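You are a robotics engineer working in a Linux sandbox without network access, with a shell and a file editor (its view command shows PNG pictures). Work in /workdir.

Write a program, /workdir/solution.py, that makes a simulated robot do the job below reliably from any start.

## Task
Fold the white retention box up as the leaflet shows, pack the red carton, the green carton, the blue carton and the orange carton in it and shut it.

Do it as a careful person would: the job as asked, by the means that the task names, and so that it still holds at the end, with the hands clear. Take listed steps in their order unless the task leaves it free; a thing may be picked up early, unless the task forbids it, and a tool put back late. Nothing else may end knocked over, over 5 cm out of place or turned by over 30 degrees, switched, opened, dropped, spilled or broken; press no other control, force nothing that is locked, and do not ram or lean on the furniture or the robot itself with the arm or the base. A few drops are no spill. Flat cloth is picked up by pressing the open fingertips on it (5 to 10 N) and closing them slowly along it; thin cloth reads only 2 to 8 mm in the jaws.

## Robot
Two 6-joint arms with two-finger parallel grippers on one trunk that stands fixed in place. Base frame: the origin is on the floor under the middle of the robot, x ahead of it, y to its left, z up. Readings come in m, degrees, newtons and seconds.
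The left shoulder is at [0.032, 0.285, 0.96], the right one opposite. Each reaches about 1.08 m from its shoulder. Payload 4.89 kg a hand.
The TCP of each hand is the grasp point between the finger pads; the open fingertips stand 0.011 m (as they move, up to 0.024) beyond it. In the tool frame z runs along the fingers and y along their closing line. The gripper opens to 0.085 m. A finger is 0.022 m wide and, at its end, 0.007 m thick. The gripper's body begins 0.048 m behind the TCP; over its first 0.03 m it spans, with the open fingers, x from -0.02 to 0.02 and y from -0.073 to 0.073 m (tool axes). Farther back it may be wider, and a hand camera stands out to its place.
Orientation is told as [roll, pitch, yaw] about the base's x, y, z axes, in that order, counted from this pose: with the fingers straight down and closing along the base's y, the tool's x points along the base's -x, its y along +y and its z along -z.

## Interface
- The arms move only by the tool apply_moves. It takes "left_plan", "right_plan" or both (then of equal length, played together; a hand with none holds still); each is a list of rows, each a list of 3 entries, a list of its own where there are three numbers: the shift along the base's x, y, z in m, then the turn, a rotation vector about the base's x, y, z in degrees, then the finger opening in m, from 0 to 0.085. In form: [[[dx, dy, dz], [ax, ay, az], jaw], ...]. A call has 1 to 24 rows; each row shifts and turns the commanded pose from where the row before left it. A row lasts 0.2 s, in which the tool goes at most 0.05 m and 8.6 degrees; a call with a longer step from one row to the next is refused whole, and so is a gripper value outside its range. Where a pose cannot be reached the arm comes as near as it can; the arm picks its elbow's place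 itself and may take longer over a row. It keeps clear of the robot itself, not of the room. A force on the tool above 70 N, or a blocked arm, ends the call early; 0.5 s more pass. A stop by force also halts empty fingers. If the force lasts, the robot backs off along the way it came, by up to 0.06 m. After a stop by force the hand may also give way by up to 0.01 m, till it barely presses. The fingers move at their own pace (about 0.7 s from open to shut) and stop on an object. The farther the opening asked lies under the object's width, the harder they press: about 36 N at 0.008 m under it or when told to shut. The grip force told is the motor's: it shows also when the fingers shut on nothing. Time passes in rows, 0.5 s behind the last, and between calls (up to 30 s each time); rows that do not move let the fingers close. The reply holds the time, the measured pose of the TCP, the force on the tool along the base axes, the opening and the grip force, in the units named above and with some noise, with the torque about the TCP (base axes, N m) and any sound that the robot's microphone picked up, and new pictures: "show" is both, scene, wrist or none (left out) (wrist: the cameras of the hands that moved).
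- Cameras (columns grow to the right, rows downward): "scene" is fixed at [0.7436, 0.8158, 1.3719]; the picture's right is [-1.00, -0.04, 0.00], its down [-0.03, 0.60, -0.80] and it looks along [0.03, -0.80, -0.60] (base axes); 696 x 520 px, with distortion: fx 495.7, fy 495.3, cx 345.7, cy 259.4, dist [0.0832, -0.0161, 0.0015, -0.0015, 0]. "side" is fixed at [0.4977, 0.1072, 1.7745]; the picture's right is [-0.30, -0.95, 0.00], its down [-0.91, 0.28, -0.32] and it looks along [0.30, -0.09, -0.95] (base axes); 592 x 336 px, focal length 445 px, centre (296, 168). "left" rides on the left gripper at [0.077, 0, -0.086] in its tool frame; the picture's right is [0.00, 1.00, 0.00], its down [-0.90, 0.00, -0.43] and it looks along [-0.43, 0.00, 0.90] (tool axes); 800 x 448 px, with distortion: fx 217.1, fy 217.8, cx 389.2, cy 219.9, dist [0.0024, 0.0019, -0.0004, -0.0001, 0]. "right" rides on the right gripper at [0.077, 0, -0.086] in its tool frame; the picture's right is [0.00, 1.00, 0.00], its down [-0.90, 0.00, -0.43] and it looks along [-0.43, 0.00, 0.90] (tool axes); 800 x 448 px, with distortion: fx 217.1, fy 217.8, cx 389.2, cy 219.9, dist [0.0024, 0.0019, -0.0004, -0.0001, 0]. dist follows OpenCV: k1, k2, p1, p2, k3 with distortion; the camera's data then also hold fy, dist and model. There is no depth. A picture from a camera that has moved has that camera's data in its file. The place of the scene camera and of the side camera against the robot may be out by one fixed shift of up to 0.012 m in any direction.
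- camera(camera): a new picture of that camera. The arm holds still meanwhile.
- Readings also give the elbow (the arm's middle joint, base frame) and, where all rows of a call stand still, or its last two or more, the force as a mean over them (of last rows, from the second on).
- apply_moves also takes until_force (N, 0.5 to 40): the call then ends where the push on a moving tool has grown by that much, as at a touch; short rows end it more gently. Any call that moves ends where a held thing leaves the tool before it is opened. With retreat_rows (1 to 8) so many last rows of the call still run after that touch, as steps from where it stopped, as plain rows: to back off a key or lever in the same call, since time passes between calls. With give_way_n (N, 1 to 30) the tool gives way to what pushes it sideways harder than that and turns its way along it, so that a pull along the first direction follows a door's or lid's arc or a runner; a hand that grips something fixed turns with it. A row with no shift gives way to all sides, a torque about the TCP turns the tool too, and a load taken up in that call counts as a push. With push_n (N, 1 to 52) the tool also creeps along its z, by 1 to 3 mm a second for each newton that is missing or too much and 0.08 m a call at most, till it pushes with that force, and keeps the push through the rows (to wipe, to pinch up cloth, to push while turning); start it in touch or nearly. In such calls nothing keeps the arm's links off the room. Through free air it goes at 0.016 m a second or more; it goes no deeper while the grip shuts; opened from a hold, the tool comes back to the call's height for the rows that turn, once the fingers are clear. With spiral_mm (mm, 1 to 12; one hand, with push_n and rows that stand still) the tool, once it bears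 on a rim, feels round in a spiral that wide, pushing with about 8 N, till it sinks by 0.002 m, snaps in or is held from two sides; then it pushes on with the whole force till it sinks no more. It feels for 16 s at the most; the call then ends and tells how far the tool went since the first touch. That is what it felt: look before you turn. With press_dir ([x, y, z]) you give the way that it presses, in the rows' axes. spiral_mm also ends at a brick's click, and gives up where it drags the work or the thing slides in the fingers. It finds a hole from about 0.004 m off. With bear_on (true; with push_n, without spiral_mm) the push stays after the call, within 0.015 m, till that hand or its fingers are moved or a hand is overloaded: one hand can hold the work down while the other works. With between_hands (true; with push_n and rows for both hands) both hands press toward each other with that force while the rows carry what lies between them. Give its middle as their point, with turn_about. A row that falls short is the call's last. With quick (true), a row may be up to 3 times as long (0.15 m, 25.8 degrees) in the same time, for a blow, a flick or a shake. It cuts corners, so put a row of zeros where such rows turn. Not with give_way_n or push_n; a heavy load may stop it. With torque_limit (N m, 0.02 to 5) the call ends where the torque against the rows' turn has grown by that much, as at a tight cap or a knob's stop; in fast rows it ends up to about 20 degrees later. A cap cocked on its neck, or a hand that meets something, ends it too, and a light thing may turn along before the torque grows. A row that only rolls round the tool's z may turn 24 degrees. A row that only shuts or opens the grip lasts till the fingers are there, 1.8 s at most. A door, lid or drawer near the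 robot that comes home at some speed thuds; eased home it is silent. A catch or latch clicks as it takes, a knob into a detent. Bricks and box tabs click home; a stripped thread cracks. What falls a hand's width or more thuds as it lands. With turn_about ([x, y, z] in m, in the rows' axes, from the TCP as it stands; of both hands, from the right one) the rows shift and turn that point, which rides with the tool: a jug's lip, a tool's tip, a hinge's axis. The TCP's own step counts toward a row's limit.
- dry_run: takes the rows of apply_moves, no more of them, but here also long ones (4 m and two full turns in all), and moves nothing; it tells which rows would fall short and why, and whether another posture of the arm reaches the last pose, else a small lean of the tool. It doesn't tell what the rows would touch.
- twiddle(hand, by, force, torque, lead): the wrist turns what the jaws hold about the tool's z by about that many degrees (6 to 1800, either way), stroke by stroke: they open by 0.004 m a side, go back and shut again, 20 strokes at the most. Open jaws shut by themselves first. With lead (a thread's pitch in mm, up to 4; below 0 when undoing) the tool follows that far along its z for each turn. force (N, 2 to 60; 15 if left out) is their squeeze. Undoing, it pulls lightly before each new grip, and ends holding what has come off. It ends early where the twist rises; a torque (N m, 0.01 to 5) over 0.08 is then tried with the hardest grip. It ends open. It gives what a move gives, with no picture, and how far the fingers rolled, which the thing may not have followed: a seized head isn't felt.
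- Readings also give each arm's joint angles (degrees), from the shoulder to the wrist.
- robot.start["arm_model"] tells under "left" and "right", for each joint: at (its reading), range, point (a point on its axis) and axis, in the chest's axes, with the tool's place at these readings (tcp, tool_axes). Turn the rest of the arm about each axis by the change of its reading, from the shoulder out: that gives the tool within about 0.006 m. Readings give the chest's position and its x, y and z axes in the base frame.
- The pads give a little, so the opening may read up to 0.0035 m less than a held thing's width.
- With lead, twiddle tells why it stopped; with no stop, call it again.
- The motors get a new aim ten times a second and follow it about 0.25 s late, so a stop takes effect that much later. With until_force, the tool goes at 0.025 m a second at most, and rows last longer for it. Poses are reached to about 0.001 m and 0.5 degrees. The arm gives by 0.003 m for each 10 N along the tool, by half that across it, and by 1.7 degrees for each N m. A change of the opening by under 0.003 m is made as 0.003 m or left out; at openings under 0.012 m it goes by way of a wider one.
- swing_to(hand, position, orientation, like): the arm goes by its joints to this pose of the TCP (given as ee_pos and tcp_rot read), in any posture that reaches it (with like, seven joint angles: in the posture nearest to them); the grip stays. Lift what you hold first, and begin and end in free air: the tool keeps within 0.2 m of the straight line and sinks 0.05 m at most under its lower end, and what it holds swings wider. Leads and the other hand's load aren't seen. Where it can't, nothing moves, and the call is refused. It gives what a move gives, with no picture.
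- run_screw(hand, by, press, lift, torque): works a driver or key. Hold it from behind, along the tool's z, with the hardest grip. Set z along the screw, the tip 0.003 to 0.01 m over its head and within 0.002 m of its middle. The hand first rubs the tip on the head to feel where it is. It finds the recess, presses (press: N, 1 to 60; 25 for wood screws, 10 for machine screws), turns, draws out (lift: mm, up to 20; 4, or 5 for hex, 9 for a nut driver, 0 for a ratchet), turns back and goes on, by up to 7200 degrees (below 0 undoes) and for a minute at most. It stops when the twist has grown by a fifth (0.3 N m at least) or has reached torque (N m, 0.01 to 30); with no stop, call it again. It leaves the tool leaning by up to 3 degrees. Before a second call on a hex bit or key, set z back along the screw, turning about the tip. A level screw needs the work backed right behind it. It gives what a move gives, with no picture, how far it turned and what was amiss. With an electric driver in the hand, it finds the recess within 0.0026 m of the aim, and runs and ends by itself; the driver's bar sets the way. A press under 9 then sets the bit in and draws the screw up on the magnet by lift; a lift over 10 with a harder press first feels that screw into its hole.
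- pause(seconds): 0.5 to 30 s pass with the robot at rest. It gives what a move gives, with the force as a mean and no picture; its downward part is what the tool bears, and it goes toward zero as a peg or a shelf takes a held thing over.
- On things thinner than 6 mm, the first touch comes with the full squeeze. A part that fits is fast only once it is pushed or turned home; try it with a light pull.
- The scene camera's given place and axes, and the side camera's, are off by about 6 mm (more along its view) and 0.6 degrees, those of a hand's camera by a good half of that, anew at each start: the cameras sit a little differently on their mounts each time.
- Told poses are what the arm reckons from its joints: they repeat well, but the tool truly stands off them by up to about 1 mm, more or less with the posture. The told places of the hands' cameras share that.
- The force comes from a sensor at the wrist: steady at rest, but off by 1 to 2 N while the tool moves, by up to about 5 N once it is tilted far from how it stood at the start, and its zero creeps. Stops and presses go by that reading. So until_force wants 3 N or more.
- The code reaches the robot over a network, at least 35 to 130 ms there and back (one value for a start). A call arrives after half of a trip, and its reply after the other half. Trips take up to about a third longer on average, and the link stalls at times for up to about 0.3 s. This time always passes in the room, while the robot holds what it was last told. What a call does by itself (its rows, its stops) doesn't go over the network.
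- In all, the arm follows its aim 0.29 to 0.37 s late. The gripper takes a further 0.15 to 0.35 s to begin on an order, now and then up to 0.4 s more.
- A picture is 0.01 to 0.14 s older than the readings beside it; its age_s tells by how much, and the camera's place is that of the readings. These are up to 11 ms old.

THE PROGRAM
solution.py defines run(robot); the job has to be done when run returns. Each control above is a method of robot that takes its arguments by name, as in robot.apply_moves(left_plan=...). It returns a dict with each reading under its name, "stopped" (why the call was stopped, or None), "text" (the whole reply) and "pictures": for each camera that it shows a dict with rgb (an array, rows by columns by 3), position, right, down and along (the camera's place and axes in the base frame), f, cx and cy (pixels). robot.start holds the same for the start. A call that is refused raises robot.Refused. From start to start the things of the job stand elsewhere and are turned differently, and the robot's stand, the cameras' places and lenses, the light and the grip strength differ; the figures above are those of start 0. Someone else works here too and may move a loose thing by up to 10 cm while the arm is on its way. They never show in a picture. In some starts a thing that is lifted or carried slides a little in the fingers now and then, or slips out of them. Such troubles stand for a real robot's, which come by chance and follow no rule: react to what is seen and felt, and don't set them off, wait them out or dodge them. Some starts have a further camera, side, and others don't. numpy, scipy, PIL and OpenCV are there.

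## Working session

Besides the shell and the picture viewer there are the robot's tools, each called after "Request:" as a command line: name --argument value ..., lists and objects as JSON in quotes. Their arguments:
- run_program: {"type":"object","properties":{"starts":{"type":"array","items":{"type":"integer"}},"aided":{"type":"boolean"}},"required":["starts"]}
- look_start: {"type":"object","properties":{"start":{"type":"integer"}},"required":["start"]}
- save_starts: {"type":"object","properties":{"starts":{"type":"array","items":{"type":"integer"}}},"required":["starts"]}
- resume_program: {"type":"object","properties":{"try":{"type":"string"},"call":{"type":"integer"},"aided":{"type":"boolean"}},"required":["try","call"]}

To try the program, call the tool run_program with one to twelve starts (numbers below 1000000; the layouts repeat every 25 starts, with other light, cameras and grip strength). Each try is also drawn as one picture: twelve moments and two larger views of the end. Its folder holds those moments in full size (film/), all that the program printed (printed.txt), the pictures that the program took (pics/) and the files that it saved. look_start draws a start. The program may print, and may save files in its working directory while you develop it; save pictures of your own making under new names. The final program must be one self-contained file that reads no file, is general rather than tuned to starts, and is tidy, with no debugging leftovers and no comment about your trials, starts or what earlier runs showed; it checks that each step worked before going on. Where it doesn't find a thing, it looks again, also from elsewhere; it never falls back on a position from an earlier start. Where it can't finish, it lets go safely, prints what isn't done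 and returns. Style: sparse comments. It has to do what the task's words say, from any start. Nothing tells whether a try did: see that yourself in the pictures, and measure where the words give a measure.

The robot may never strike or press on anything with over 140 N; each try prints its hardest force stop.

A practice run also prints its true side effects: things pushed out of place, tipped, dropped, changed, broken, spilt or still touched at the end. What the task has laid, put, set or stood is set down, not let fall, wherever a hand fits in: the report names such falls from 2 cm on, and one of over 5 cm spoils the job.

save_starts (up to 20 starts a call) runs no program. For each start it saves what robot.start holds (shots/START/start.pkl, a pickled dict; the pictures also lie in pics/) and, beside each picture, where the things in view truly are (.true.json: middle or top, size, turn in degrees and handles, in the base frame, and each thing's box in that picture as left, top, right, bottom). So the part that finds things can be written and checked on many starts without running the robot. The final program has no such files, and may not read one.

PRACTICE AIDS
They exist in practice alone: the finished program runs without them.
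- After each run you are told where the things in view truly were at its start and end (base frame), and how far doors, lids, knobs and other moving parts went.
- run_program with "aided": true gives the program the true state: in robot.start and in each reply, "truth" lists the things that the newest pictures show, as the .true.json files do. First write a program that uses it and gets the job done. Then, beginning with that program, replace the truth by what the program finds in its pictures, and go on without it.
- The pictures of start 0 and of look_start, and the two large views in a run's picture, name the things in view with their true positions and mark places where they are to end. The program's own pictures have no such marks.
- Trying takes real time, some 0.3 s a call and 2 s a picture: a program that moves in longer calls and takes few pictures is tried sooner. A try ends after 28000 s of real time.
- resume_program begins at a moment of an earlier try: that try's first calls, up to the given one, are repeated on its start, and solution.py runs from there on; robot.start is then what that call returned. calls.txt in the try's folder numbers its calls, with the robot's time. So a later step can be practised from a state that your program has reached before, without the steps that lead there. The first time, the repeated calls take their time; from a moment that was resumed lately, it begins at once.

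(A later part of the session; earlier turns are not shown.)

```bash
cd /workdir; cat src/1_base.py src/3_bot.py
```

```text
"""Folds a retention box from its flat blank, packs four cartons in it and shuts it.

Lengths are in mm and angles in degrees. The scene is mirrored, if need be, so that the lid lies to the left: L is
the hand on the lid's side, F the hand on the front wall's side. In the box's frame x runs from the near side wall to
the far one and y from the front wall to the lid. Card springs back, so each crease is bent well past its angle.
"""
from collections import namedtuple
from contextlib import suppress
from functools import partial
from itertools import product

import cv2
import numpy as np
from scipy.optimize import least_squares
from scipy.spatial.transform import Rotation

TABLE = 740.0
L, F = 'left', 'right'
OUT = {L: 1, F: -1}
SIDE = {-1: 'near', 1: 'far'}
END = {-1: 'front', 1: 'back'}
# Filled in this order, no carton is carried over another.
SLOTS = [(-38, 28), (38, 28), (-38, -26), (38, -26)]
UP = np.array([0.0, 0.0, 1.0])
FINGERS_DOWN = np.diag([-1.0, 1.0, -1.0])

Pose = namedtuple('Pose', 'p R jaw')


class Halt(Exception):
    """The job cannot go on."""


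class Blocked(Halt):
    """A step went wrong and may be tried again."""


# Geometry

def sin(a):
    return np.sin(np.radians(a))


def cos(a):
    return np.cos(np.radians(a))


def vec(*v):
    return np.array(v, float)


def norm(v):
    return np.linalg.norm(v, axis=-1)


def heading(v):
    return np.degrees(np.arctan2(v[1], v[0]))


def turn(*v):
    return Rotation.from_rotvec(np.radians(v)).as_matrix()


def between(a, b):
    """The shift and the rotation vector that lead from one pose to another."""
    return b.p - a.p, np.degrees(Rotation.from_matrix(b.R @ a.R.T).as_rotvec())


def graded(n, *keys):
    """n rows of figures that pass through the keys, evenly spaced in the first figure."""
    keys = np.array(keys, float)
    first = np.linspace(keys[0, 0], keys[-1, 0], n)
    return np.stack([np.interp(first, keys[:, 0], column) for column in keys.T], 1)


def chain(pose, n, *keys):
    """n poses from each key to the next."""
    return [pose(*k) for a, b in zip(keys, keys[1:]) for k in np.linspace(a, b, n + 1)[1:]]


def tool(camera=180, lean_x=0, lean_y=0):
    """Fingers down, the camera on the side of that heading, the wrist leaning toward x and y."""
    return turn(-lean_y, lean_x, 0) @ turn(0, 0, camera - 180) @ FINGERS_DOWN


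def finger_length(jaw):
    """How far the fingertips stand beyond the TCP."""
    return 11 + 57.2 * (np.sqrt(1 - ((jaw / 2 - 5) / 57.2) ** 2) - 0.755)


def tip_at(p, R, jaw=0, corner=(0, 0)):
    return Pose(p - R @ [*corner, finger_length(jaw)], R, jaw)


def posture(hand, pose):
    """How far the arm stretches for a pose, and the roll of its last joint."""
    flip = np.diag([1.0, OUT[hand], 1.0])
    R = flip @ pose.R @ flip
    wrist = flip @ pose.p - 242 * R[:, 2] - [60, 420, 960]
    plane = turn(0, 0, -heading(wrist) - np.degrees(np.arcsin(min(1, 134 / norm(wrist[:2])))))
    wrist, R = plane @ wrist, plane @ R @ FINGERS_DOWN
    pitch = heading(R[[2, 0], 2])
    return np.hypot(wrist[0] - 100 * cos(pitch), wrist[2] + 100 * sin(pitch)), heading(R[1, [1, 0]])


def reachable(hand, *poses):
    return all(stretch < 800 and abs(roll) < 160 for stretch, roll in (posture(hand, p) for p in poses))


# The robot

class Bot:
    """Both arms and what is known of the scene, in the working frame."""

    def __init__(self, robot):
        self.robot, self.reading, self.heard = robot, robot.start, ''
        self.mounts = {name: np.zeros(6) for name in (L, F)}
        self.state, self.bent, self.cartons, self.edge = np.zeros(3 + len(BLANK.slot)), set(), {}, None
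        self.free_slots = list(SLOTS)
        self.face(1)

    def face(self, side):
        self.side, self.mirror = side, np.diag([1.0, side, 1.0])
        self.real = {L: L, F: F} if side > 0 else {L: F, F: L}
        self.jaw = {h: min(85, self.width(h)) for h in (L, F)}

    def note(self, reply):
        self.reading = {**self.reading, **reply}
        self.heard += str(reply.get('heard', ''))
        return reply

    def width(self, hand):
        return self.reading[self.real[hand] + '_width'] * 1000

    def pose(self, hand):
        name = self.real[hand]
        R = Rotation.from_euler('xyz', self.reading[name + '_tcp_rot'], degrees=True).as_matrix() @ FINGERS_DOWN
        return Pose(self.mirror @ self.reading[name + '_ee_pos'] * 1000, self.mirror @ R @ self.mirror, self.jaw[hand])

    @property
    def origin(self):
        return vec(*self.state[:2], TABLE)

    @property
    def axes(self):
        return turn(0, 0, self.state[2])

    def angle(self, name):
        return self.state[BLANK.slot[name]]

    def local(self, p):
        return (p - self.origin) @ self.axes

    def tip(self, hand):
        p, R, _ = self.pose(hand)
        return self.local(p + R[:, 2] * finger_length(self.width(hand)))

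    def at(self, p, R, jaw=0, corner=(0, 0)):
        """The pose that puts the fingertips, or a corner of them, at a point of the box's frame."""
        return tip_at(self.origin + self.axes @ p, self.axes @ R, jaw, corner)

    def touching(self, p, normal, R):
        return self.at(p + normal * (abs(normal @ R[:, :2]) @ [11, 7]), R)

    def shifted(self, pose, shift):
        return pose._replace(p=pose.p + self.axes @ shift)

    def by(self, hand, shift=(0, 0, 0), jaw=None):
        pose = self.shifted(self.pose(hand), shift)
        return pose if jaw is None else pose._replace(jaw=jaw)

    def risen(self, hand, height):
        return self.by(hand, UP * max(0, height - self.tip(hand)[2]))

    def via(self, hand, goal):
        """The way to a pose, with a pose between where the last joint has to go the long way round."""
        here = self.pose(hand)
        roll = posture(hand, goal)[1] - posture(hand, here)[1]
        halfway = Pose((here.p + goal.p) / 2, here.R @ turn(0, 0, -OUT[hand] * roll / 2), goal.jaw)
        return [halfway, goal] if abs(roll) > 130 else [goal]

    def stages(self, paths, step, twist):
        """The paths in short, simultaneous stages."""
        here, stages = {h: self.pose(h) for h in paths}, []
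        for i in range(max(map(len, paths.values()))):
            goal = {h: path[min(i, len(path) - 1)] for h, path in paths.items()}
            moves = {h: between(here[h], goal[h]) for h in paths}
            n = max(1, *(np.ceil(max(norm(d) / step, norm(w) / twist) - 1e-6) for d, w in moves.values()))
            for t in np.arange(1, n + 1) / n:
                stages.append({h: Pose(here[h].p + d * t, turn(*w * t) @ here[h].R, goal[h].jaw)
                               for h, (d, w) in moves.items()})
            here = goal
        return stages

    def plans(self, stages):
        """The rows of one call, and how many of the stages they cover."""
        here, rows, done = {h: self.pose(h) for h in stages[0]}, [], 0
        while done < len(stages) and len(rows) < 24:
            moves = {h: between(here[h], goal) for h, goal in stages[done].items()}
            n = max(1, *(max(norm(d) / 49, norm(w) / 8.55) for d, w in moves.values()))
            rows.append({})
            for h, (d, w) in moves.items():
                self.jaw[h] = stages[done][h].jaw
                here[h] = Pose(here[h].p + d / n, turn(*w / n) @ here[h].R, self.jaw[h])
                rows[-1][h] = [(self.mirror @ d / n / 1000).round(7).tolist(),
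                               (self.side * self.mirror @ w / n).round(4).tolist(), float(self.jaw[h]) / 1000]
            done += n == 1
        return {self.real[h] + '_plan': [row[h] for row in rows] for h in here}, done

    def go(self, paths, step=45, twist=8.4, still=0, holding=False, **options):
        """Moves each hand through its poses; False if a touch that was asked for ends the move."""
        stages = self.stages(paths, step, twist)
        stages += stages[-1:] * still
        while stages:
            plans, done = self.plans(stages)
            reply = self.note(self.robot.apply_moves(**plans, **options))
            stopped = reply['stopped'] or ''
            if holding and any(self.width(h) < self.jaw[h] + 4 for h in paths):
                raise Blocked('a carton slipped out of the fingers')
            if 'left the tool' in stopped:
                done = int(stopped.split('row')[1].split()[0]) - 1
            elif 'as much' in stopped:
                return False
            elif stopped or any('reach' in key for key in reply):
                raise Blocked(stopped or 'a pose is out of reach')
            stages = stages[done:]
        return True

    def move(self, hand, *poses, **options):
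        return self.go({hand: poses}, **options)

    def feel(self, hand, *poses, force=10, step=5):
        """Goes slowly where nothing should be in the way."""
        if not self.move(hand, *poses, step=step, until_force=force):
            raise Blocked('something is in the way of the fingers')

    def press(self, hand, force, still=3, **options):
        self.move(hand, self.by(hand), still=still, push_n=force, press_dir=[0, 0, -1], **options)

    def dwell(self, seconds):
        self.note(self.robot.pause(seconds=seconds))

    def rest(self, *hands, lean=0, y=330):
        self.go({h: [self.risen(h, 130)] for h in hands})
        self.go({h: self.via(h, Pose(vec(720, OUT[h] * y, TABLE + 270), tool(180, -lean), 0)) for h in hands}, still=2)

    def shoot(self, *cameras):
        names = [self.real.get(camera, camera) for camera in cameras]
        return {name: self.note(self.robot.camera(camera=name))['pictures'][name] for name in names}

    def views(self, pictures):
        return [View(name, picture, self.mirror, self.mounts[name]) for name, picture in pictures.items()]

    def assume(self, angles):
        for name, angle in angles.items():
            self.state[BLANK.slot[name]] = angle
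        self.bent -= set(angles)

    def expect(self, angles):
        """Notes where creases should now rest; the next look measures them."""
        self.assume(angles)
        self.bent |= set(angles)

    def look(self, *hands):
        """Finds the box again in the pictures of these hands."""
        views = self.views(self.shoot(*hands))
        state = track(self.state, views, self.bent)
        if state is None:
            raise Blocked('the box is not in sight')
        self.state, self.bent = state, set()
        return views
```

```bash
cd /workdir; cat src/4_fold.py
```

```text
# Looking round

def calibrate(b, far_views):
    """Fits the hand cameras' mounts to several views of the flat blank; whether they then all agree."""
    views, mounts = [], dict(b.mounts)
    for camera, lean, x, y, z in ((180, 8, 40, 135, 150), (90, 25, 0, 130, 110), (130, 0, 40, 140, 150)):
        b.go({h: [tip_at(vec(660 + x, out * y, TABLE + z), tool(out * camera, 0, out * lean))]
              for h, out in OUT.items()}, still=2)
        views += b.views(b.shoot(L, F))
    state = locate(b.state, views, (16, 16), range(-4, 5, 2), 4)
    state = refine(state, views + far_views, 0.5, reaches=(8, 6, 4, 3, 2, 2, 1.5), mounts=mounts)
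    if support(state, views) < 0.65:
        return False
    b.state, b.mounts = state, mounts
    b.edge = np.mean([table_edge(view) or b.edge for view in far_views])
    return True


def survey(b):
    """Finds the table's edge and the flat blank, and mirrors the scene if the lid lies to the right."""
    for y in (330, 220, 440, 330):
        b.rest(L, F, y=y)
        pictures = b.shoot(L, F)
        views = b.views(pictures)
        edges = [table_edge(view) for view in views]
        if None in edges or np.ptp(edges) > 20:
            continue
        b.edge = np.mean(edges)
        b.state[:3] = b.edge + 200, 0, 0
        b.state = locate(b.state, views, (150, 300), range(0, 360, 4), 10)
        if cos(b.state[2]) < 0:
            b.face(-b.side)
            b.state[1:3] = -b.state[1], 180 - b.state[2]
        b.state[2] = (b.state[2] + 180) % 360 - 180
        if calibrate(b, b.views(pictures)):
            return
    raise Halt('the blank was not found')


def viewpoint(b, hand):
    spot = vec(25, -110, 135) if hand == F else vec(55, 160, 235) if b.angle('back') > 8 else vec(25, 160, 135)
    poses = [b.at(spot, tool(180, -lean, 8 * OUT[hand])) for lean in range(0, 41, 8)]
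    return next((pose for pose in poses if reachable(hand, pose)), poses[-1])


def inspect(b, *hands):
    """Looks at the box from above."""
    goals = {h: viewpoint(b, h) for h in hands}
    b.go({h: [b.risen(h, b.local(goal.p)[2] - 30)] for h, goal in goals.items()})
    b.go({h: b.via(h, goal) for h, goal in goals.items()}, still=2)
    return b.look(*hands)


def overview(b):
    try:
        return inspect(b, L, F)
    except Blocked:
        b.rest(L, F, y=250)
        b.look(L, F)
        return inspect(b, L, F)


# Placing the box with its near side over the table's edge, where a finger gets under it

def work_place(b):
    return vec(max(b.edge + 53, 618), -20, 0)


def slide(b, hands, slack=0):
    """Takes the hands along as if they were fixed to the box on its way to the work place."""
    grips = {h: (b.local(b.pose(h).p), b.axes.T @ b.pose(h).R) for h in hands}
    paths = {h: [] for h in hands}
    for place in np.linspace(b.state[:3], work_place(b) - [slack, 0, 0], 7)[1:]:
        b.state[:3] = place
        for h, (p, R) in grips.items():
            paths[h].append(Pose(b.origin + b.axes @ p, b.axes @ R, b.jaw[h]))
    b.go(paths, step=14, twist=3, still=1)


def notches(b):
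    """For each hand, the fingertips' pose in one of two opposite notches of the flat blank."""
    def notch(hand, sx, lean, out, z):
        p, way = ((100.3, -140.7), (11, -11)) if hand == F else ((120.5, 140.7), (19, 8))
        x, y = p + out * vec(*way)
        return b.at(vec(sx * x - 11, y, z), tool(180, -lean * (sx > 0)), corner=(11, 0))

    for lean in range(0, 37, 6):
        pairs = [{h: partial(notch, h, sx * OUT[h], lean) for h in (F, L)} for sx in SIDE]
        pairs = [pair for pair in pairs if all(reachable(h, pose(1, 0), pose(1, 130)) for h, pose in pair.items())]
        if pairs:
            return min(pairs, key=lambda pair: max(pose(1, 0).p[0] for pose in pair.values()))
    raise Halt('the blank is out of reach')


def slide_flat(b):
    b.go({h: b.via(h, pose(1, 130)) for h, pose in notches(b).items()}, still=2)
    b.look(L, F)
    pair = notches(b)
    b.go({h: [pose(1, 60), pose(1, 6)] for h, pose in pair.items()})
    depth = {}
    for h, pose in pair.items():
        b.move(h, pose(1, -3.5), step=1.2, until_force=4)
        depth[h] = b.pose(h).p[2] - pose(1, 0).p[2]
        if depth[h] > 0.7:
            raise Blocked('a finger came down on the blank')
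    b.go({h: [pose(0, depth[h])] for h, pose in pair.items()}, step=8)
    slide(b, pair, slack=4)
    b.go({h: [pose(0.4, 0), pose(0.6, 60)] for h, pose in pair.items()})


def slide_by_wall(b, sx):
    def pose(z, jaw):
        return b.at(vec(sx * 91.4, -15, z), tool(-90), jaw)

    opening = 30 + 106 * abs(cos(b.angle(SIDE[sx])))
    b.expect({SIDE[sx]: b.angle(SIDE[sx])})
    b.move(F, *b.via(F, pose(110, opening)), pose(62, opening), still=2)
    b.feel(F, pose(30, opening))
    b.move(F, pose(30, 2), still=2)
    slide(b, [F])
    b.move(F, b.by(F, jaw=30), still=2)
    b.move(F, pose(100, 30))


def withdraw(b):
    """Frees both hands after a move that went wrong."""
    b.go({h: [b.by(h, jaw=b.width(h) + 18 if 2 < b.width(h) < 60 else None)] for h in (L, F)}, still=2)
    for hand in (L, F):
        with suppress(Blocked):
            b.move(hand, b.by(hand, -60 * b.axes.T @ b.pose(hand).R[:, 2]), step=15)


def attempt(b, act, *arguments):
    """Does one step, frees the hands if it goes wrong, and looks at the outcome."""
    try:
        act(b, *arguments)
    except Blocked:
        withdraw(b)
    return overview(b)


def place(b, margin):
    for _ in range(6):
        if (abs(b.state[:3] - work_place(b)) < [margin, 2.5 * margin, margin / 2]).all():
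            return
        upright = [sx for sx, side in SIDE.items() if b.angle(side) > 62]
        attempt(b, partial(slide_by_wall, sx=upright[-1]) if upright else slide_flat)
    raise Halt("the box did not come to the table's edge")


# Folding

def fold(b, act, least, margin):
    """Repeats a step on the creases that rest under their least angle."""
    for tries in range(3):
        short = [name for name in least if b.angle(name) < least[name]]
        if not short:
            return
        place(b, margin)
        attempt(b, act, short, tries)
    for name in least:
        if b.angle(name) < least[name] - 5:
            raise Halt(f'the {name} panel does not stay folded')


def hold(b, hand, x, y, R, force=35, jaw=0):
    """Pins the card to the table; the other hand then looks where it has settled."""
    b.move(hand, *b.via(hand, b.at(vec(x, y, 100), R, jaw)), b.at(vec(x, y, 68), R, jaw))
    b.feel(hand, b.at(vec(x, y, 14), R, jaw))
    b.press(hand, force, bear_on=True)
    b.look(F if hand == L else L)


def unhold(b, hand):
    b.move(hand, b.by(hand, 20 * UP), b.by(hand, vec(0, 30 * OUT[hand], 90)))


def crack_far_side(b, _, tries):
    """Pins the far side and tilts the rest of the blank, so that this side stands off the table afterwards."""
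    R, top = tool(180, -40, -8), 42 + 4 * tries

    def pose(a, out=0):
        return b.at(vec(91.4 - 235.8 * cos(a) - out, -25, 235.8 * sin(a)) + 20 * R[:, 2], R, corner=(-11, 0))

    hold(b, L, 112, 10, tool(90, 0, 10), force=25)
    b.expect({'far': 15})
    b.move(F, b.at(vec(-120, -130, 110), tool(180, 0, -10)), b.shifted(pose(0, 27), 70 * UP), pose(-1, 27), pose(-1))
    b.move(F, *map(pose, np.linspace(0, top, 8)), still=2)
    b.dwell(1.5)
    b.move(F, *map(pose, np.linspace(top, 16, 4)[1:]))
    b.move(L, b.by(L, 40 * UP))
    b.move(F, pose(8), pose(-1), pose(-1, 35), b.shifted(pose(0, 35), 80 * UP))


def beside(b, sx, r, z, lean, y=-25):
    """The fingertips r outside a side's crease."""
    return b.at(vec(sx * (91.4 + r), y, z), tool(180, sx * lean, -8), corner=(sx * 11, 0))


def raise_side(b, sx, top):
    def against(a, lean, depth):
        slope = max(a, 90 - lean)
        return beside(b, sx, 53 * cos(a) + 1.5 * sin(a) - depth * cos(slope),
                      1.5 + 53 * sin(a) - 1.5 * cos(a) - depth * sin(slope), lean)

    side = SIDE[sx]
    if b.angle(side) > 60:
        first = [(b.angle(side) - 12, 12, 12)]
    else:
        first = [(-8, 40, 14), (60, 25, 12)] if sx < 0 else [(20, 8, 15), (55, 8, 12)]
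    path = [against(*k) for k in graded(22, *first, (110, 12, 12), (140, 5, 12), (top, 5, 12))]
    passing = b.at(vec(sx * 120, -130, 110), tool(180, 0, -10))
    b.expect({side: 90, f'{side} front ear': -35, f'{side} back ear': -35})
    b.move(F, passing, b.shifted(path[0], vec(sx * 25, 0, 85)), b.shifted(path[0], vec(sx * 20, 0, 0)))
    b.move(F, *path, still=2)
    b.dwell(3)
    b.move(F, against(130, 8, 12), against(110, 10, 12), against(80, 10, 12), beside(b, sx, 40, 90, 5), passing)


def raise_sides(b, short, tries):
    hold(b, L, 0, 30, tool(90, 0, 30))
    for sx, side in SIDE.items():
        if side in short:
            raise_side(b, sx, 163 + 2 * tries)
    unhold(b, L)


def fork(b, hand, pose, start, top, rest, seconds, lead=6):
    """Turns a panel that lies between the almost shut fingers past its angle, and brings it back."""
    b.move(hand, pose(start, 6), still=2)
    b.move(hand, *[pose(a, 6, lead=lead) for a in np.linspace(start, top, 2 + int(top - start) // 8)[1:]], still=2)
    b.dwell(seconds)
    b.move(hand, *[pose(a, 6, lead=ahead) for a, ahead in graded(9, (top, lead), (rest, 0))[1:]])
    b.move(hand, pose(rest, 25), still=2)


def fold_ear(b, hand, sx, top, rest):
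    sy = OUT[hand]
    name = f'{SIDE[sx]} {END[sy]} ear'
    start = b.angle(name)

    def pose(a, jaw, z=33, lead=0):
        return b.at(vec(sx * (91.4 - 47 * sin(a)), sy * (73.2 + 47 * cos(a)), z),
                    tool(90 * sy + sx * sy * (a + lead) + 180 * (sx < 0)), jaw)

    b.expect({name: rest, SIDE[sx]: 88})
    b.move(hand, *b.via(hand, pose(start, 50, 90)), pose(start, 50, 66), still=2)
    b.feel(hand, pose(start, 50))
    fork(b, hand, pose, start, top, rest + 2, 3, lead=9.5)
    b.move(hand, pose(rest + 2, 25, 90))


def fold_ears(b, short, tries):
    hand, helper = (F, L) if 'front' in short[0] else (L, F)
    if helper == L:
        hold(b, L, 0, 30, tool(90, 0, 30))
    else:
        hold(b, F, -20, -15, tool(-90, -8, -27))
    top, rest = (144, 83) if hand == F else (151, 89)
    for name in short:
        fold_ear(b, hand, -1 if 'near' in name else 1, top + 3 * tries, rest)
    unhold(b, helper)


def lift(b, hand, r, x, top):
    """Raises the front or the back wall with a finger that reaches under it from beyond the table's edge."""
    sy, R = OUT[hand], tool(180, -55)
    x = min(x, b.local(vec(b.edge, b.origin[1] + sy * (76.5 + r), 0))[0] - 19)

    def pose(a, out=0):
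        p = vec(x - out, sy * (76.5 + r * cos(a) + 1.5 * sin(a)), 1.5 + r * sin(a) - 1.5 * cos(a))
        return b.at(p + 18 * R[:, 2], R, corner=(-11, -7 * sy))

    b.move(hand, b.at(vec(-150, sy * (50 + r), b.tip(hand)[2]), tool(180, -30, 10 * sy)),
           b.shifted(pose(0, 32), 60 * UP), pose(-2, 32), pose(-2))
    b.move(hand, *map(pose, np.linspace(0, top, 14)), still=2)
    b.dwell(2)
    b.move(hand, *map(pose, np.linspace(top, 0.4 * top, 5)[1:]), pose(0.4 * top, 36))


def square_side(b, sx):
    """Pushes a side upright, so that its ear fits under the wall top."""
    b.move(F, beside(b, sx, 22, 115, 6, -45), beside(b, sx, 22, 44, 6, -45), still=1)
    b.move(F, beside(b, sx, -0.5, 44, 6, -45), step=5, still=8)
    b.move(F, beside(b, sx, 15, 44, 6, -45), beside(b, sx, 15, 115, 6, -45))


def on_inner_wall(x, wall, top, inner, r, off=0):
    """A point off the inner wall's outer face, r from its crease, and that face's normal."""
    angles = np.cumsum([wall, top, inner])
    normal = vec(0, -sin(angles[2]), -cos(angles[2]))
    p = vec(x, -76.5 - cos(angles) @ [53.1, 6.8, r], 1.5 + sin(angles) @ [53.1, 6.8, r])
    return p + normal * (1.5 + off), normal


def roll_over(b):
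    """Rolls the wall top and the inner wall over the upright front wall, and lets them spring back."""
    def pose(wall, top, inner, r, lean, off=0):
        return b.touching(*on_inner_wall(-30, wall, top, inner, r, off), tool(180, 0, -lean))

    b.expect({'front': 52, 'top': 55, 'inner': 18})
    b.move(F, b.at(vec(-60, -215, 130), tool(180, -10, -25)), b.at(vec(-70, -215, 70), tool(180, -20, -35)),
           pose(40, 0, 0, 39, 56, 12), pose(44, 0, 0, 39, 56))
    b.move(F, *chain(pose, 6, (44, 0, 0, 39, 56), (90, 0, 0, 32, 42)), still=1)
    b.move(F, *chain(pose, 8, (90, 0, 0, 32, 42), (90, 50, 8, 11, 26)), still=1)
    b.move(F, *chain(pose, 6, (90, 50, 8, 11, 26), (90, 97, 12, 13, 5)), still=1)
    b.dwell(1.5)
    b.move(F, *chain(pose, 4, (90, 97, 12, 13, 5), (90, 97, 14, 26, 5), (90, 97, 42, 38, 5)), still=1)
    b.dwell(1.5)
    b.move(F, *chain(pose, 7, (90, 97, 42, 38, 5), (53, 56, 20, 34, 30)), pose(53, 56, 20, 34, 30, 25))


def tuck(b):
    """One finger closes the inner wall down while the other keeps the front wall upright; they end pinching both."""
    def pose(wall, top, inner, lean, gap, off=0):
        return b.at(on_inner_wall(-50, wall, top, inner, 39, off)[0], tool(180, 0, -lean), gap, (0, gap / 2))

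    def astride(slope, r, lean):
        tip = on_inner_wall(-50, 90, 85, 5 + slope, r)[0]
        gap = (tip[1] + 78) / cos(lean)
        return b.at(tip, tool(180, 0, -lean), gap, (0, gap / 2))

    def pinch(z, gap, jaw):
        return b.at(vec(-50, -78, z), tool(), gap, (0, -gap / 2))._replace(jaw=jaw)

    start = 52, 55, 18, 48, 58
    b.expect({'front': 50, 'top': 50, 'inner': 50})
    b.move(F, pose(*start, off=25), still=3)
    b.move(F, pose(*start), *chain(pose, 12, start, (88, 68, 26, 20, 51)), still=1)
    b.move(F, *chain(astride, 6, (0, 39, 20), (20, 39, 16), (45, 39, 10)), still=1)
    # The tabs scrape over the floor: they jam unless the finger pushes low down and drags upward.
    b.move(F, *chain(astride, 5, (45, 39, 10), (60, 47, 0), (69, 45, 0)), still=1)
    b.move(F, *[pinch(*k) for k in graded(10, (12, 24, 18), (14, 20, 12), (17, 14, 4), (19, 10, 0))], still=3)
    for rise in (0, 2, 2, 2, 0):
        b.move(F, b.by(F, rise * UP), still=4)
        if 6 < b.width(F) < 11:
            return
    raise Blocked('the inner wall did not go down')


def seat(b):
    """L presses on the wall top while F works the tabs into their slots."""
    R = tool(90, 9, 14)
    b.move(L, b.by(L, 20 * UP), b.at(vec(45, 10, 90), R), b.at(vec(50, -72, 90), R), still=1)
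    b.move(L, b.at(vec(50, -72, 66), R))
    for _ in range(4):
        b.press(L, 22, bear_on=True)
        for jaw in (4, 13):
            b.move(F, b.by(F, jaw=jaw), still=4)
        b.press(L, 45)
        if b.heard.count('click') >= 2 or b.tip(L)[2] < 56:
            b.assume({'top': 94, 'inner': 86, 'near': 90, 'far': 90, 'near front ear': 90, 'far front ear': 90})
            b.expect({'front': 90})
            break
    b.move(L, b.by(L, 35 * UP), b.by(L, vec(0, 110, 60)))
    b.move(F, b.by(F, jaw=32), still=2)
    b.move(F, b.by(F, 75 * UP))


def fold_front(b, *_):
    hold(b, L, 28, 18, tool(90, 5, 25))
    if b.angle('front') < 38:
        b.expect({'front': 48})
        lift(b, F, 88, -86, 88)
        inspect(b, F)
        if b.angle('front') < 38:
            raise Blocked('the front wall did not rise')
    for sx in SIDE:
        square_side(b, sx)
    if b.angle('top') + b.angle('inner') < 55:
        roll_over(b)
    tuck(b)
    seat(b)


def hold_for_lid(b):
    hold(b, F, 12, -10, tool(-90, 12, -18))


def raise_back(b, *_):
    """Swings the back wall upright; it springs back to about a third of that."""
    hold_for_lid(b)
    b.expect({'back': 37, 'lid': 8})
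    if b.angle('flap') < 20:
        lift(b, L, 215, -78, 92)
    else:
        lift(b, L, 170, -88.5, 92)
    b.move(L, b.by(L, vec(-30, 15, 70)))
    unhold(b, F)


class Lid:
    """The lid's frame: x as in the box, u along it from its hinge, n out of its inner face."""

    def __init__(self, b, back, lid):
        self.b, self.axes = b, turn(back + lid - 90, 0, 0)
        self.hinge = vec(0, 76.5 + 53.2 * cos(back), 1.5 + 53.2 * sin(back))

    def point(self, x, u, n):
        return self.hinge + self.axes @ vec(x, -n, u)

    def at(self, x, u, n, R, jaw=0):
        return self.b.at(self.point(x, u, n), self.axes @ R, jaw)


def fork_wing(b, lid, sx):
    def pose(a, jaw, u=106, lead=0):
        return lid.at(sx * (87 + 33 * cos(a)), u, 33 * sin(a), tool(180 - sx * (a + lead), 0, -12 * sin(a)), jaw)

    start = b.angle(f'{SIDE[sx]} wing')
    b.expect({f'{SIDE[sx]} wing': 59})
    b.move(L, lid.at(0, 240, 20, tool()), pose(start, 70, 215), still=2)
    b.move(L, pose(start, 70))
    fork(b, L, pose, start, 105, 60, 1.5)
    b.move(L, pose(60, 25, 215))


def fork_flap(b, lid, top):
    def pose(a, jaw, out=0, lead=0):
        r = 24 + out * cos(30)
        return lid.at(-25 - out * sin(30), 143 + r * cos(a), r * sin(a), turn(a + lead, 0, 0) @ tool(180, -30), jaw)

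    start = b.angle('flap')
    b.expect({'flap': 58})
    b.move(L, lid.at(0, 240, 20, tool()), pose(start, 60, 45), still=2)
    b.move(L, pose(start, 60))
    fork(b, L, pose, start, top, 60, 1.5)
    b.move(L, pose(60, 25, 45))


def fork_lid_parts(b, short, tries):
    hold_for_lid(b)
    lid = Lid(b, b.angle('back'), b.angle('lid'))
    b.expect({name: b.angle(name) for name in ('back', 'lid')})
    for sx, side in SIDE.items():
        if f'{side} wing' in short:
            fork_wing(b, lid, sx)
    if 'flap' in short:
        fork_flap(b, lid, 105 + 4 * tries)
    unhold(b, F)


def press_wing(b, sx, top):
    """Leans a wing inward, lays the lid on the table by it and presses it almost flat."""
    back, lid = b.angle('back'), b.angle('lid')

    def pose(raised, x, n, lean):
        return b.at(Lid(b, raised * back, raised * lid).point(sx * x, 85, n), tool(180, sx * lean), corner=(sx * 11, 0))

    def on_wing(a):
        return pose(0, 87 + 33.7 * cos(a) + 1.5 * sin(a), 33.7 * sin(a) - 1.5 * cos(a), 5)

    b.expect({f'{SIDE[sx]} wing': 94, 'back': 25, 'lid': 5})
    b.move(L, pose(1, 130, 100, 8), pose(1, 130, 20, 8))
    b.move(L, pose(1, 108, 20, 8), pose(1, 80, 30, 8), step=8, still=1)
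    b.move(L, *[pose(raised, 80, 30, 8) for raised in np.linspace(1, 0, 7)[1:]], still=1)
    b.move(L, *map(on_wing, np.linspace(112, top, 7)), still=2)
    b.dwell(3)
    b.move(L, *map(on_wing, np.linspace(top, 110, 5)[1:]),
           pose(0.4, 82, 30, 8), pose(0.4, 115, 30, 8), pose(0.4, 115, 110, 8))


def press_wings(b, short, tries):
    hold(b, F, 0, -5, tool(-90, 0, -18), force=42, jaw=84)
    for name in short:
        if b.bent:
            inspect(b, L)
        press_wing(b, -1 if 'near' in name else 1, 167 + 2 * tries)
    unhold(b, F)
```

```bash
cd /workdir; cat src/5_pack.py
```

```text
# Cartons

def search(b, colours):
    """Finds cartons on the table, from as many viewpoints as it takes."""
    best = {}
    for lean, y in ((28, 300), (0, 330), (18, 480), (18, 160)):
        b.rest(L, F, lean=lean, y=y)
        views = b.views(b.shoot(L, F))
        for colour in colours:
            carton = find_carton(b, views, colour)
            if carton and (colour not in best or carton.misfit < best[colour].misfit):
                best[colour] = carton
        if len(best) == len(colours) and all(carton.misfit < 2.5 for carton in best.values()):
            break
    b.cartons.update(best)
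    for colour in colours:
        if colour not in best:
            raise Halt(f'the {colour} carton was not found')


def spot(b, hand, colour, misfit=3):
    """Looks at a carton from close above; whether it is clearly seen where it was expected."""
    before, carton = b.cartons[colour], find_carton(b, b.views(b.shoot(hand)), colour)
    if carton is None:
        search(b, [colour])
        return False
    b.cartons[colour] = carton
    return carton.misfit < misfit and norm(carton.p - before.p) < 25


def others(b, colour):
    return [carton for name, carton in b.cartons.items() if name != colour]


class Grasp:
    def __init__(self, carton, hand, quarter, lean, skew, play, depth):
        camera = carton.yaw + 90 * quarter + skew
        along, across = vec(cos(camera), sin(camera), 0), vec(-sin(camera), cos(camera), 0)
        self.hand, self.width, self.R = hand, carton.size[1 - quarter % 2], tool(camera, *lean * along[:2])
        self.opening = min(85, self.width + play + abs(skew))
        self.widest = (self.width + 22 * abs(sin(skew))) / cos(skew)
        self.height = max(carton.size[2] - depth, 4 + 11 * abs(sin(lean)))
        self.tip = carton.p + (self.height - carton.size[2] / 2) * UP - 7 * sin(lean) * along
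        self.feet = np.array([self.tip + a * along + k * (self.opening / 2 + 8) * across
                              for a, k in product((-11, 0, 11, 25 * sin(lean)), (-1, 1))])
        self.awkward = abs(lean) + 30 * (quarter % 2) + 2 * abs(skew)

    def at(self, up=0, jaw=None, shift=0):
        return tip_at(self.tip + up * UP + shift, self.R, self.width)._replace(jaw=jaw or self.width - 10)

    def lookout(self):
        return self.at(0, 85, -80 * self.R[:, 2])

    def room(self, card, cartons):
        """How far the open hand keeps from these points of the card and from these cartons."""
        x, y, z = ((card - self.tip) @ self.R).T
        deep = np.interp(-z, (50, 60, 90, 100), (11, 20, 38, 100))
        wide = self.opening / 2 + np.interp(-z, (39, 41, 65), (9, 20, 35))
        return min([*np.maximum(abs(x) - deep, abs(y) - wide), *(carton.distance(self.feet) for carton in cartons), 8])


def choose_grasp(b, colour, failed, hands=(L, F)):
    carton, card, options = b.cartons[colour], BLANK.raised(b.state), []
    leans, skews = (0, 12, -12, 24, -24, 34, -34, 44, -44, -54), (0, -20, 20, -35, 35)
    fits = (20, 14), (11, 14), (8, 8)
    for hand, quarter, lean, skew, (play, depth) in product(hands, range(4), leans, skews, fits):
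        grasp = Grasp(carton, hand, quarter, lean, skew, play, depth)
        if grasp.widest < 80 and reachable(hand, grasp.at(), grasp.lookout()):
            cost = grasp.awkward + abs(posture(hand, grasp.at())[1]) / 30 + 80 * (OUT[hand] * (carton.p[1] - 90) < 0)
            cost += 70 * sum(abs(grasp.R[:, 1] @ other.R[:, 1]) > 0.96 for other in failed)
            options.append((cost - 12 * grasp.room(card, others(b, colour)) - 3 * play, grasp))
    if not options:
        raise Blocked(f'the {colour} carton is out of reach')
    return min(options, key=lambda option: option[0])[1]


def hover(b, hand, goal):
    """Brings a hand down on a pose from above, with the other one out of its way."""
    b.rest(*[h for h in OUT if h != hand or norm(b.pose(h).p - goal.p) > 120])
    high = goal._replace(p=vec(*goal.p[:2], max(goal.p[2], b.pose(hand).p[2])))
    b.move(hand, *b.via(hand, high if reachable(hand, high) else goal), goal, still=2)


def pick(b, colour):
    failed = []
    for tries in range(5):
        grasp = choose_grasp(b, colour, failed)
        hand = grasp.hand
        hover(b, hand, grasp.lookout())
        if not spot(b, hand, colour, 3 + tries):
            continue
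        grasp = choose_grasp(b, colour, failed, [hand])
        b.move(hand, *b.via(hand, grasp.lookout()._replace(jaw=grasp.opening)), still=2)
        if b.move(hand, grasp.at(20, grasp.opening), grasp.at(0, grasp.opening), step=5, until_force=8):
            b.move(hand, grasp.at(), still=2)
            if grasp.width - 5 < b.width(hand) < grasp.widest + 5:
                return grasp
            b.move(hand, b.by(hand, jaw=grasp.opening), still=2)
        b.move(hand, b.by(hand, 80 * UP))
        failed.append(grasp)
    raise Blocked(f'the {colour} carton could not be gripped')


def behind_walls(b, grasp):
    """Whether a carton has to rise over the box's walls before it can be moved."""
    return b.angle('front') > 45 and -150 < b.local(grasp.tip)[1] < 120


def carry(b, colour, grasp, way, goal, opening):
    """Takes the gripped carton along the way and sets it down; it is then expected under the hand."""
    hand, carton = grasp.hand, b.cartons[colour]
    try:
        b.move(hand, grasp.at(68 if behind_walls(b, grasp) else 28), step=20, holding=True)
        b.move(hand, *b.via(hand, way[0]), *way[1:], step=30, holding=True, still=1)
        b.move(hand, b.shifted(goal, 25 * UP), step=20, holding=True)
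        b.move(hand, b.shifted(goal, -3 * UP), step=4, holding=True, until_force=4)
    finally:
        b.cartons[colour] = carton._replace(p=vec(*b.pose(hand).p[:2], carton.p[2]))
    b.move(hand, b.by(hand, 0.7 * UP, opening), still=2)
    b.move(hand, b.by(hand, 90 * UP), still=1)


def let_go(b):
    """Sets down whatever is gripped and lifts the hands."""
    for hand in (L, F):
        if b.jaw[hand] > 10 and b.width(hand) > b.jaw[hand] + 4:
            b.move(hand, b.by(hand, (6 - b.tip(hand)[2]) * UP), step=4, until_force=4)
    withdraw(b)


def in_the_way(b, p, margin):
    """Whether the flat blank passes near this point on its way to the work place."""
    for x, y, yaw in np.linspace(b.state[:3], work_place(b), 12):
        q = (p - [x, y, 0]) @ turn(0, 0, yaw)
        if norm(np.maximum(abs(q[:2] - [0, 64]) - [145, 254], 0)) < margin:
            return True
    return False


def park(b, colour, grasp):
    """Sets a gripped carton down where it is out of the way and easy to reach."""
    hand, carton = grasp.hand, b.cartons[colour]
    spots = [vec(b.edge + x, OUT[hand] * y, TABLE + carton.size[2] / 2)
             for x, y in product((90, 180, 270), (400, 470, 540))]
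    spots = [p for p in spots if not in_the_way(b, p, 80) and all(norm(c.p - p) > 100 for c in others(b, colour))
             and reachable(hand, tip_at(p, tool()), grasp.at(30, shift=p - carton.p))]
    if not spots:
        raise Blocked(f'there is no free place for the {colour} carton')
    shift = min(spots, key=lambda p: norm(p - carton.p)) - carton.p
    way = [grasp.at(68 if behind_walls(b, grasp) else 28, shift=shift)]
    carry(b, colour, grasp, way, grasp.at(shift=shift), grasp.opening)
    spot(b, hand, colour)


def clear_way(b):
    for _ in range(10):
        colours = [colour for colour, carton in b.cartons.items() if in_the_way(b, carton.p, 65)]
        if not colours:
            return b.rest(L, F)
        colour = max(colours, key=lambda c: abs(b.cartons[c].p[1]))
        try:
            park(b, colour, pick(b, colour))
        except Blocked:
            let_go(b)
            search(b, [colour])
    raise Halt("a carton stays in the blank's way")


def put_in(b, colour):
    def pose(x, y, up, lean=0):
        return b.at(vec(x, y, grasp.height + up), tool(180, 0, lean), grasp.width)._replace(jaw=grasp.at().jaw)

    grasp = pick(b, colour)
    for _ in range(2):
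        if grasp.awkward:
            park(b, colour, grasp)
            grasp = pick(b, colour)
    x, y = b.free_slots[0]
    if behind_walls(b, grasp):
        way = []
    elif grasp.hand == L:
        way = [pose(220, max(b.tip(L)[1], 140), 28), pose(220, y + 45, 28), pose(150, y, 35), pose(140, y, 68)]
    else:
        way = [pose(40, -150, 28), pose(40, -125, 68)]
    lean = 5 if y < 0 else -3
    carry(b, colour, grasp, way + [pose(x, y, 68, lean)], pose(x, y, 3, lean), grasp.width + 5)


def in_box(b, carton):
    """Whether a carton lies in the box, clear of where the wings and the flap come down."""
    return (abs(b.local(carton.corners()) - [0, 6, 0]) < [84, 68, 50]).all()


def pack(b, colour):
    """A carton that slipped in is taken up again and set down properly, if there is room for the fingers."""
    for tries in range(6):
        set_down = True
        try:
            put_in(b, colour)
        except Blocked:
            set_down = False
            let_go(b)
        b.rest(L, F)
        carton = find_carton(b, overview(b), colour)
        if carton:
            b.cartons[colour] = carton
            if in_box(b, carton) and (set_down or tries > 1):
                b.free_slots.remove(min(b.free_slots, key=lambda slot: norm(b.local(carton.p)[:2] - slot)))
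                return
    raise Halt(f'the {colour} carton did not get into the box')


# Shutting

def shut(b, *_):
    """L raises the back wall and lowers the lid; F holds the box at first and then guides the flap in."""
    def behind(back, angle, u, x, lean_x, lean_y, gap=0):
        lid = Lid(b, back, angle)
        return b.touching(lid.point(x, u, -1.5 - gap), lid.axes[:, 1], tool(90, lean_x, lean_y))

    def lower(start, end, u_start, u_end):
        stages = graded(2 + (end - start) // 4, (start, u_start), (end, u_end))[1:]
        b.feel(L, *[behind(90, a, u, 0, 0, max(80 - a, 12)) for a, u in stages], force=12)

    def at_flap(distance, height):
        return b.at(vec(0, 76.5 - distance, 54.6 + height), tool(-90, 0, -10), corner=(-11, 0))

    back, angle, ledge, press = b.angle('back'), b.angle('lid'), tool(-90, 0, -45), tool(-90, 0, -20)
    b.go({F: b.via(F, b.at(vec(-15, -90, 120), ledge)),
          L: [b.at(vec(-170, 260, 235), tool(135, -40)), b.at(vec(-170, 220, 120), tool(90, -60))]})
    b.move(F, b.at(vec(-15, -73, 64), ledge, corner=(11, 0)))
    b.press(F, 35, bear_on=True)
    b.expect({'back': 42, 'lid': 28, 'flap': 59})
    b.move(L, behind(back, angle, 110, -140, -55, 0, 10), behind(back, angle, 110, -74, -55, 0, 28))
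    b.move(L, *chain(behind, 8, (back, angle, 110, -74, -55, 0, 15), (90, 0, 100, -74, -50, 10, 0)), still=1)
    b.move(L, *chain(behind, 5, (90, 0, 100, -74, -50, 10), (90, 10, 80, -68, -30, 35), (90, 28, 56, 0, 0, 48)),
           still=1)
    lower(28, 53, 56, 56)
    b.move(F, b.by(F, 18 * UP), step=6)
    b.move(F, b.by(F, vec(0, -50, 5)), still=1)
    lower(53, 68, 56, 48)
    b.move(F, at_flap(195, 18), at_flap(172, 14))
    b.move(F, at_flap(162, 10), at_flap(150, 6), at_flap(138, 5), step=3, still=1)
    lower(68, 79, 48, 48)
    b.move(F, at_flap(160, 8), step=8)
    lower(79, 89, 48, 48)
    b.move(F, b.at(vec(0, -90, 105), press), b.at(vec(0, -52, 90), press))
    b.move(L, b.by(L, vec(0, 30, 60)))
    b.move(F, b.at(vec(0, -52, 59.5), press), step=3, still=2)
    b.dwell(2)
    b.move(F, b.by(F, 60 * UP), step=5)
    b.move(F, *b.via(F, viewpoint(b, F)), still=2)
    # A shut box has the outline of an open one, but hides the cartons.
    views = b.views(b.shoot(F))
    if not any(find_carton(b, views, colour) for colour in ('red', 'green')):
        b.expect({'back': 88, 'lid': 92})
        b.assume({'flap': 88})


def push_in(b):
    """Pushes the shut box clear of the table's edge."""
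    R, distance = tool(180, -25), b.edge + 110 - b.origin[0]
    b.rest(L)
    b.move(F, b.at(vec(-125, 0, 100), R), b.at(vec(-108, 0, 22), R, corner=(-11, 0)))
    b.move(F, b.at(vec(distance - 93, 0, 22), R, corner=(-11, 0)), step=8, still=1)
    b.move(F, b.by(F, vec(-25, 0, 0)), b.by(F, vec(-30, 0, 110)))
    b.state[:2] += distance * b.axes[:2, 0]


def prepare(b):
    survey(b)
    search(b, list(HUES))
    clear_way(b)
    place(b, 8)


def finish(b):
    attempt(b, push_in)
    b.rest(L, F)


def job(b):
    def folding(act, margin, least):
        return partial(fold, act=act, least=least, margin=margin)

    return [
        ("bring the blank to the table's edge", prepare),
        ('crease the far side', folding(crack_far_side, 9, {'far': 9})),
        ('fold the sides up', folding(raise_sides, 10, {'near': 88, 'far': 88})),
        ('fold the front ears in', folding(fold_ears, 25, {'near front ear': 75, 'far front ear': 75})),
        ('fold the back ears in', folding(fold_ears, 25, {'far back ear': 86, 'near back ear': 86})),
        ('fold and lock the front wall', folding(fold_front, 5, {'front': 84, 'inner': 74})),
        ('fold the back wall up', folding(raise_back, 7, {'back': 25})),
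        ('fold the wings and the flap', folding(fork_lid_parts, 15, {'near wing': 45, 'far wing': 45, 'flap': 50})),
        ('set the wings upright', folding(press_wings, 15, {'near wing': 92, 'far wing': 92})),
        ('raise the back wall again', folding(raise_back, 9, {'back': 30})),
        *[(f'pack the {colour} carton', partial(pack, colour=colour)) for colour in HUES],
        ('shut the lid', folding(shut, 15, {'back': 80, 'lid': 84})),
        ("push the box away from the table's edge", finish),
    ]


def run(robot):
    b = Bot(robot)
    steps = job(b)
    try:
        while steps:
            steps[0][1](b)
            steps.pop(0)
    except (Halt, robot.Refused) as trouble:
        print(f'Stopped: {trouble}. Not done: {"; ".join(name for name, _ in steps)}.')
        try:
            let_go(b)
            b.rest(L, F)
        except (Halt, robot.Refused):
            print('The hands could not be moved clear.')
```

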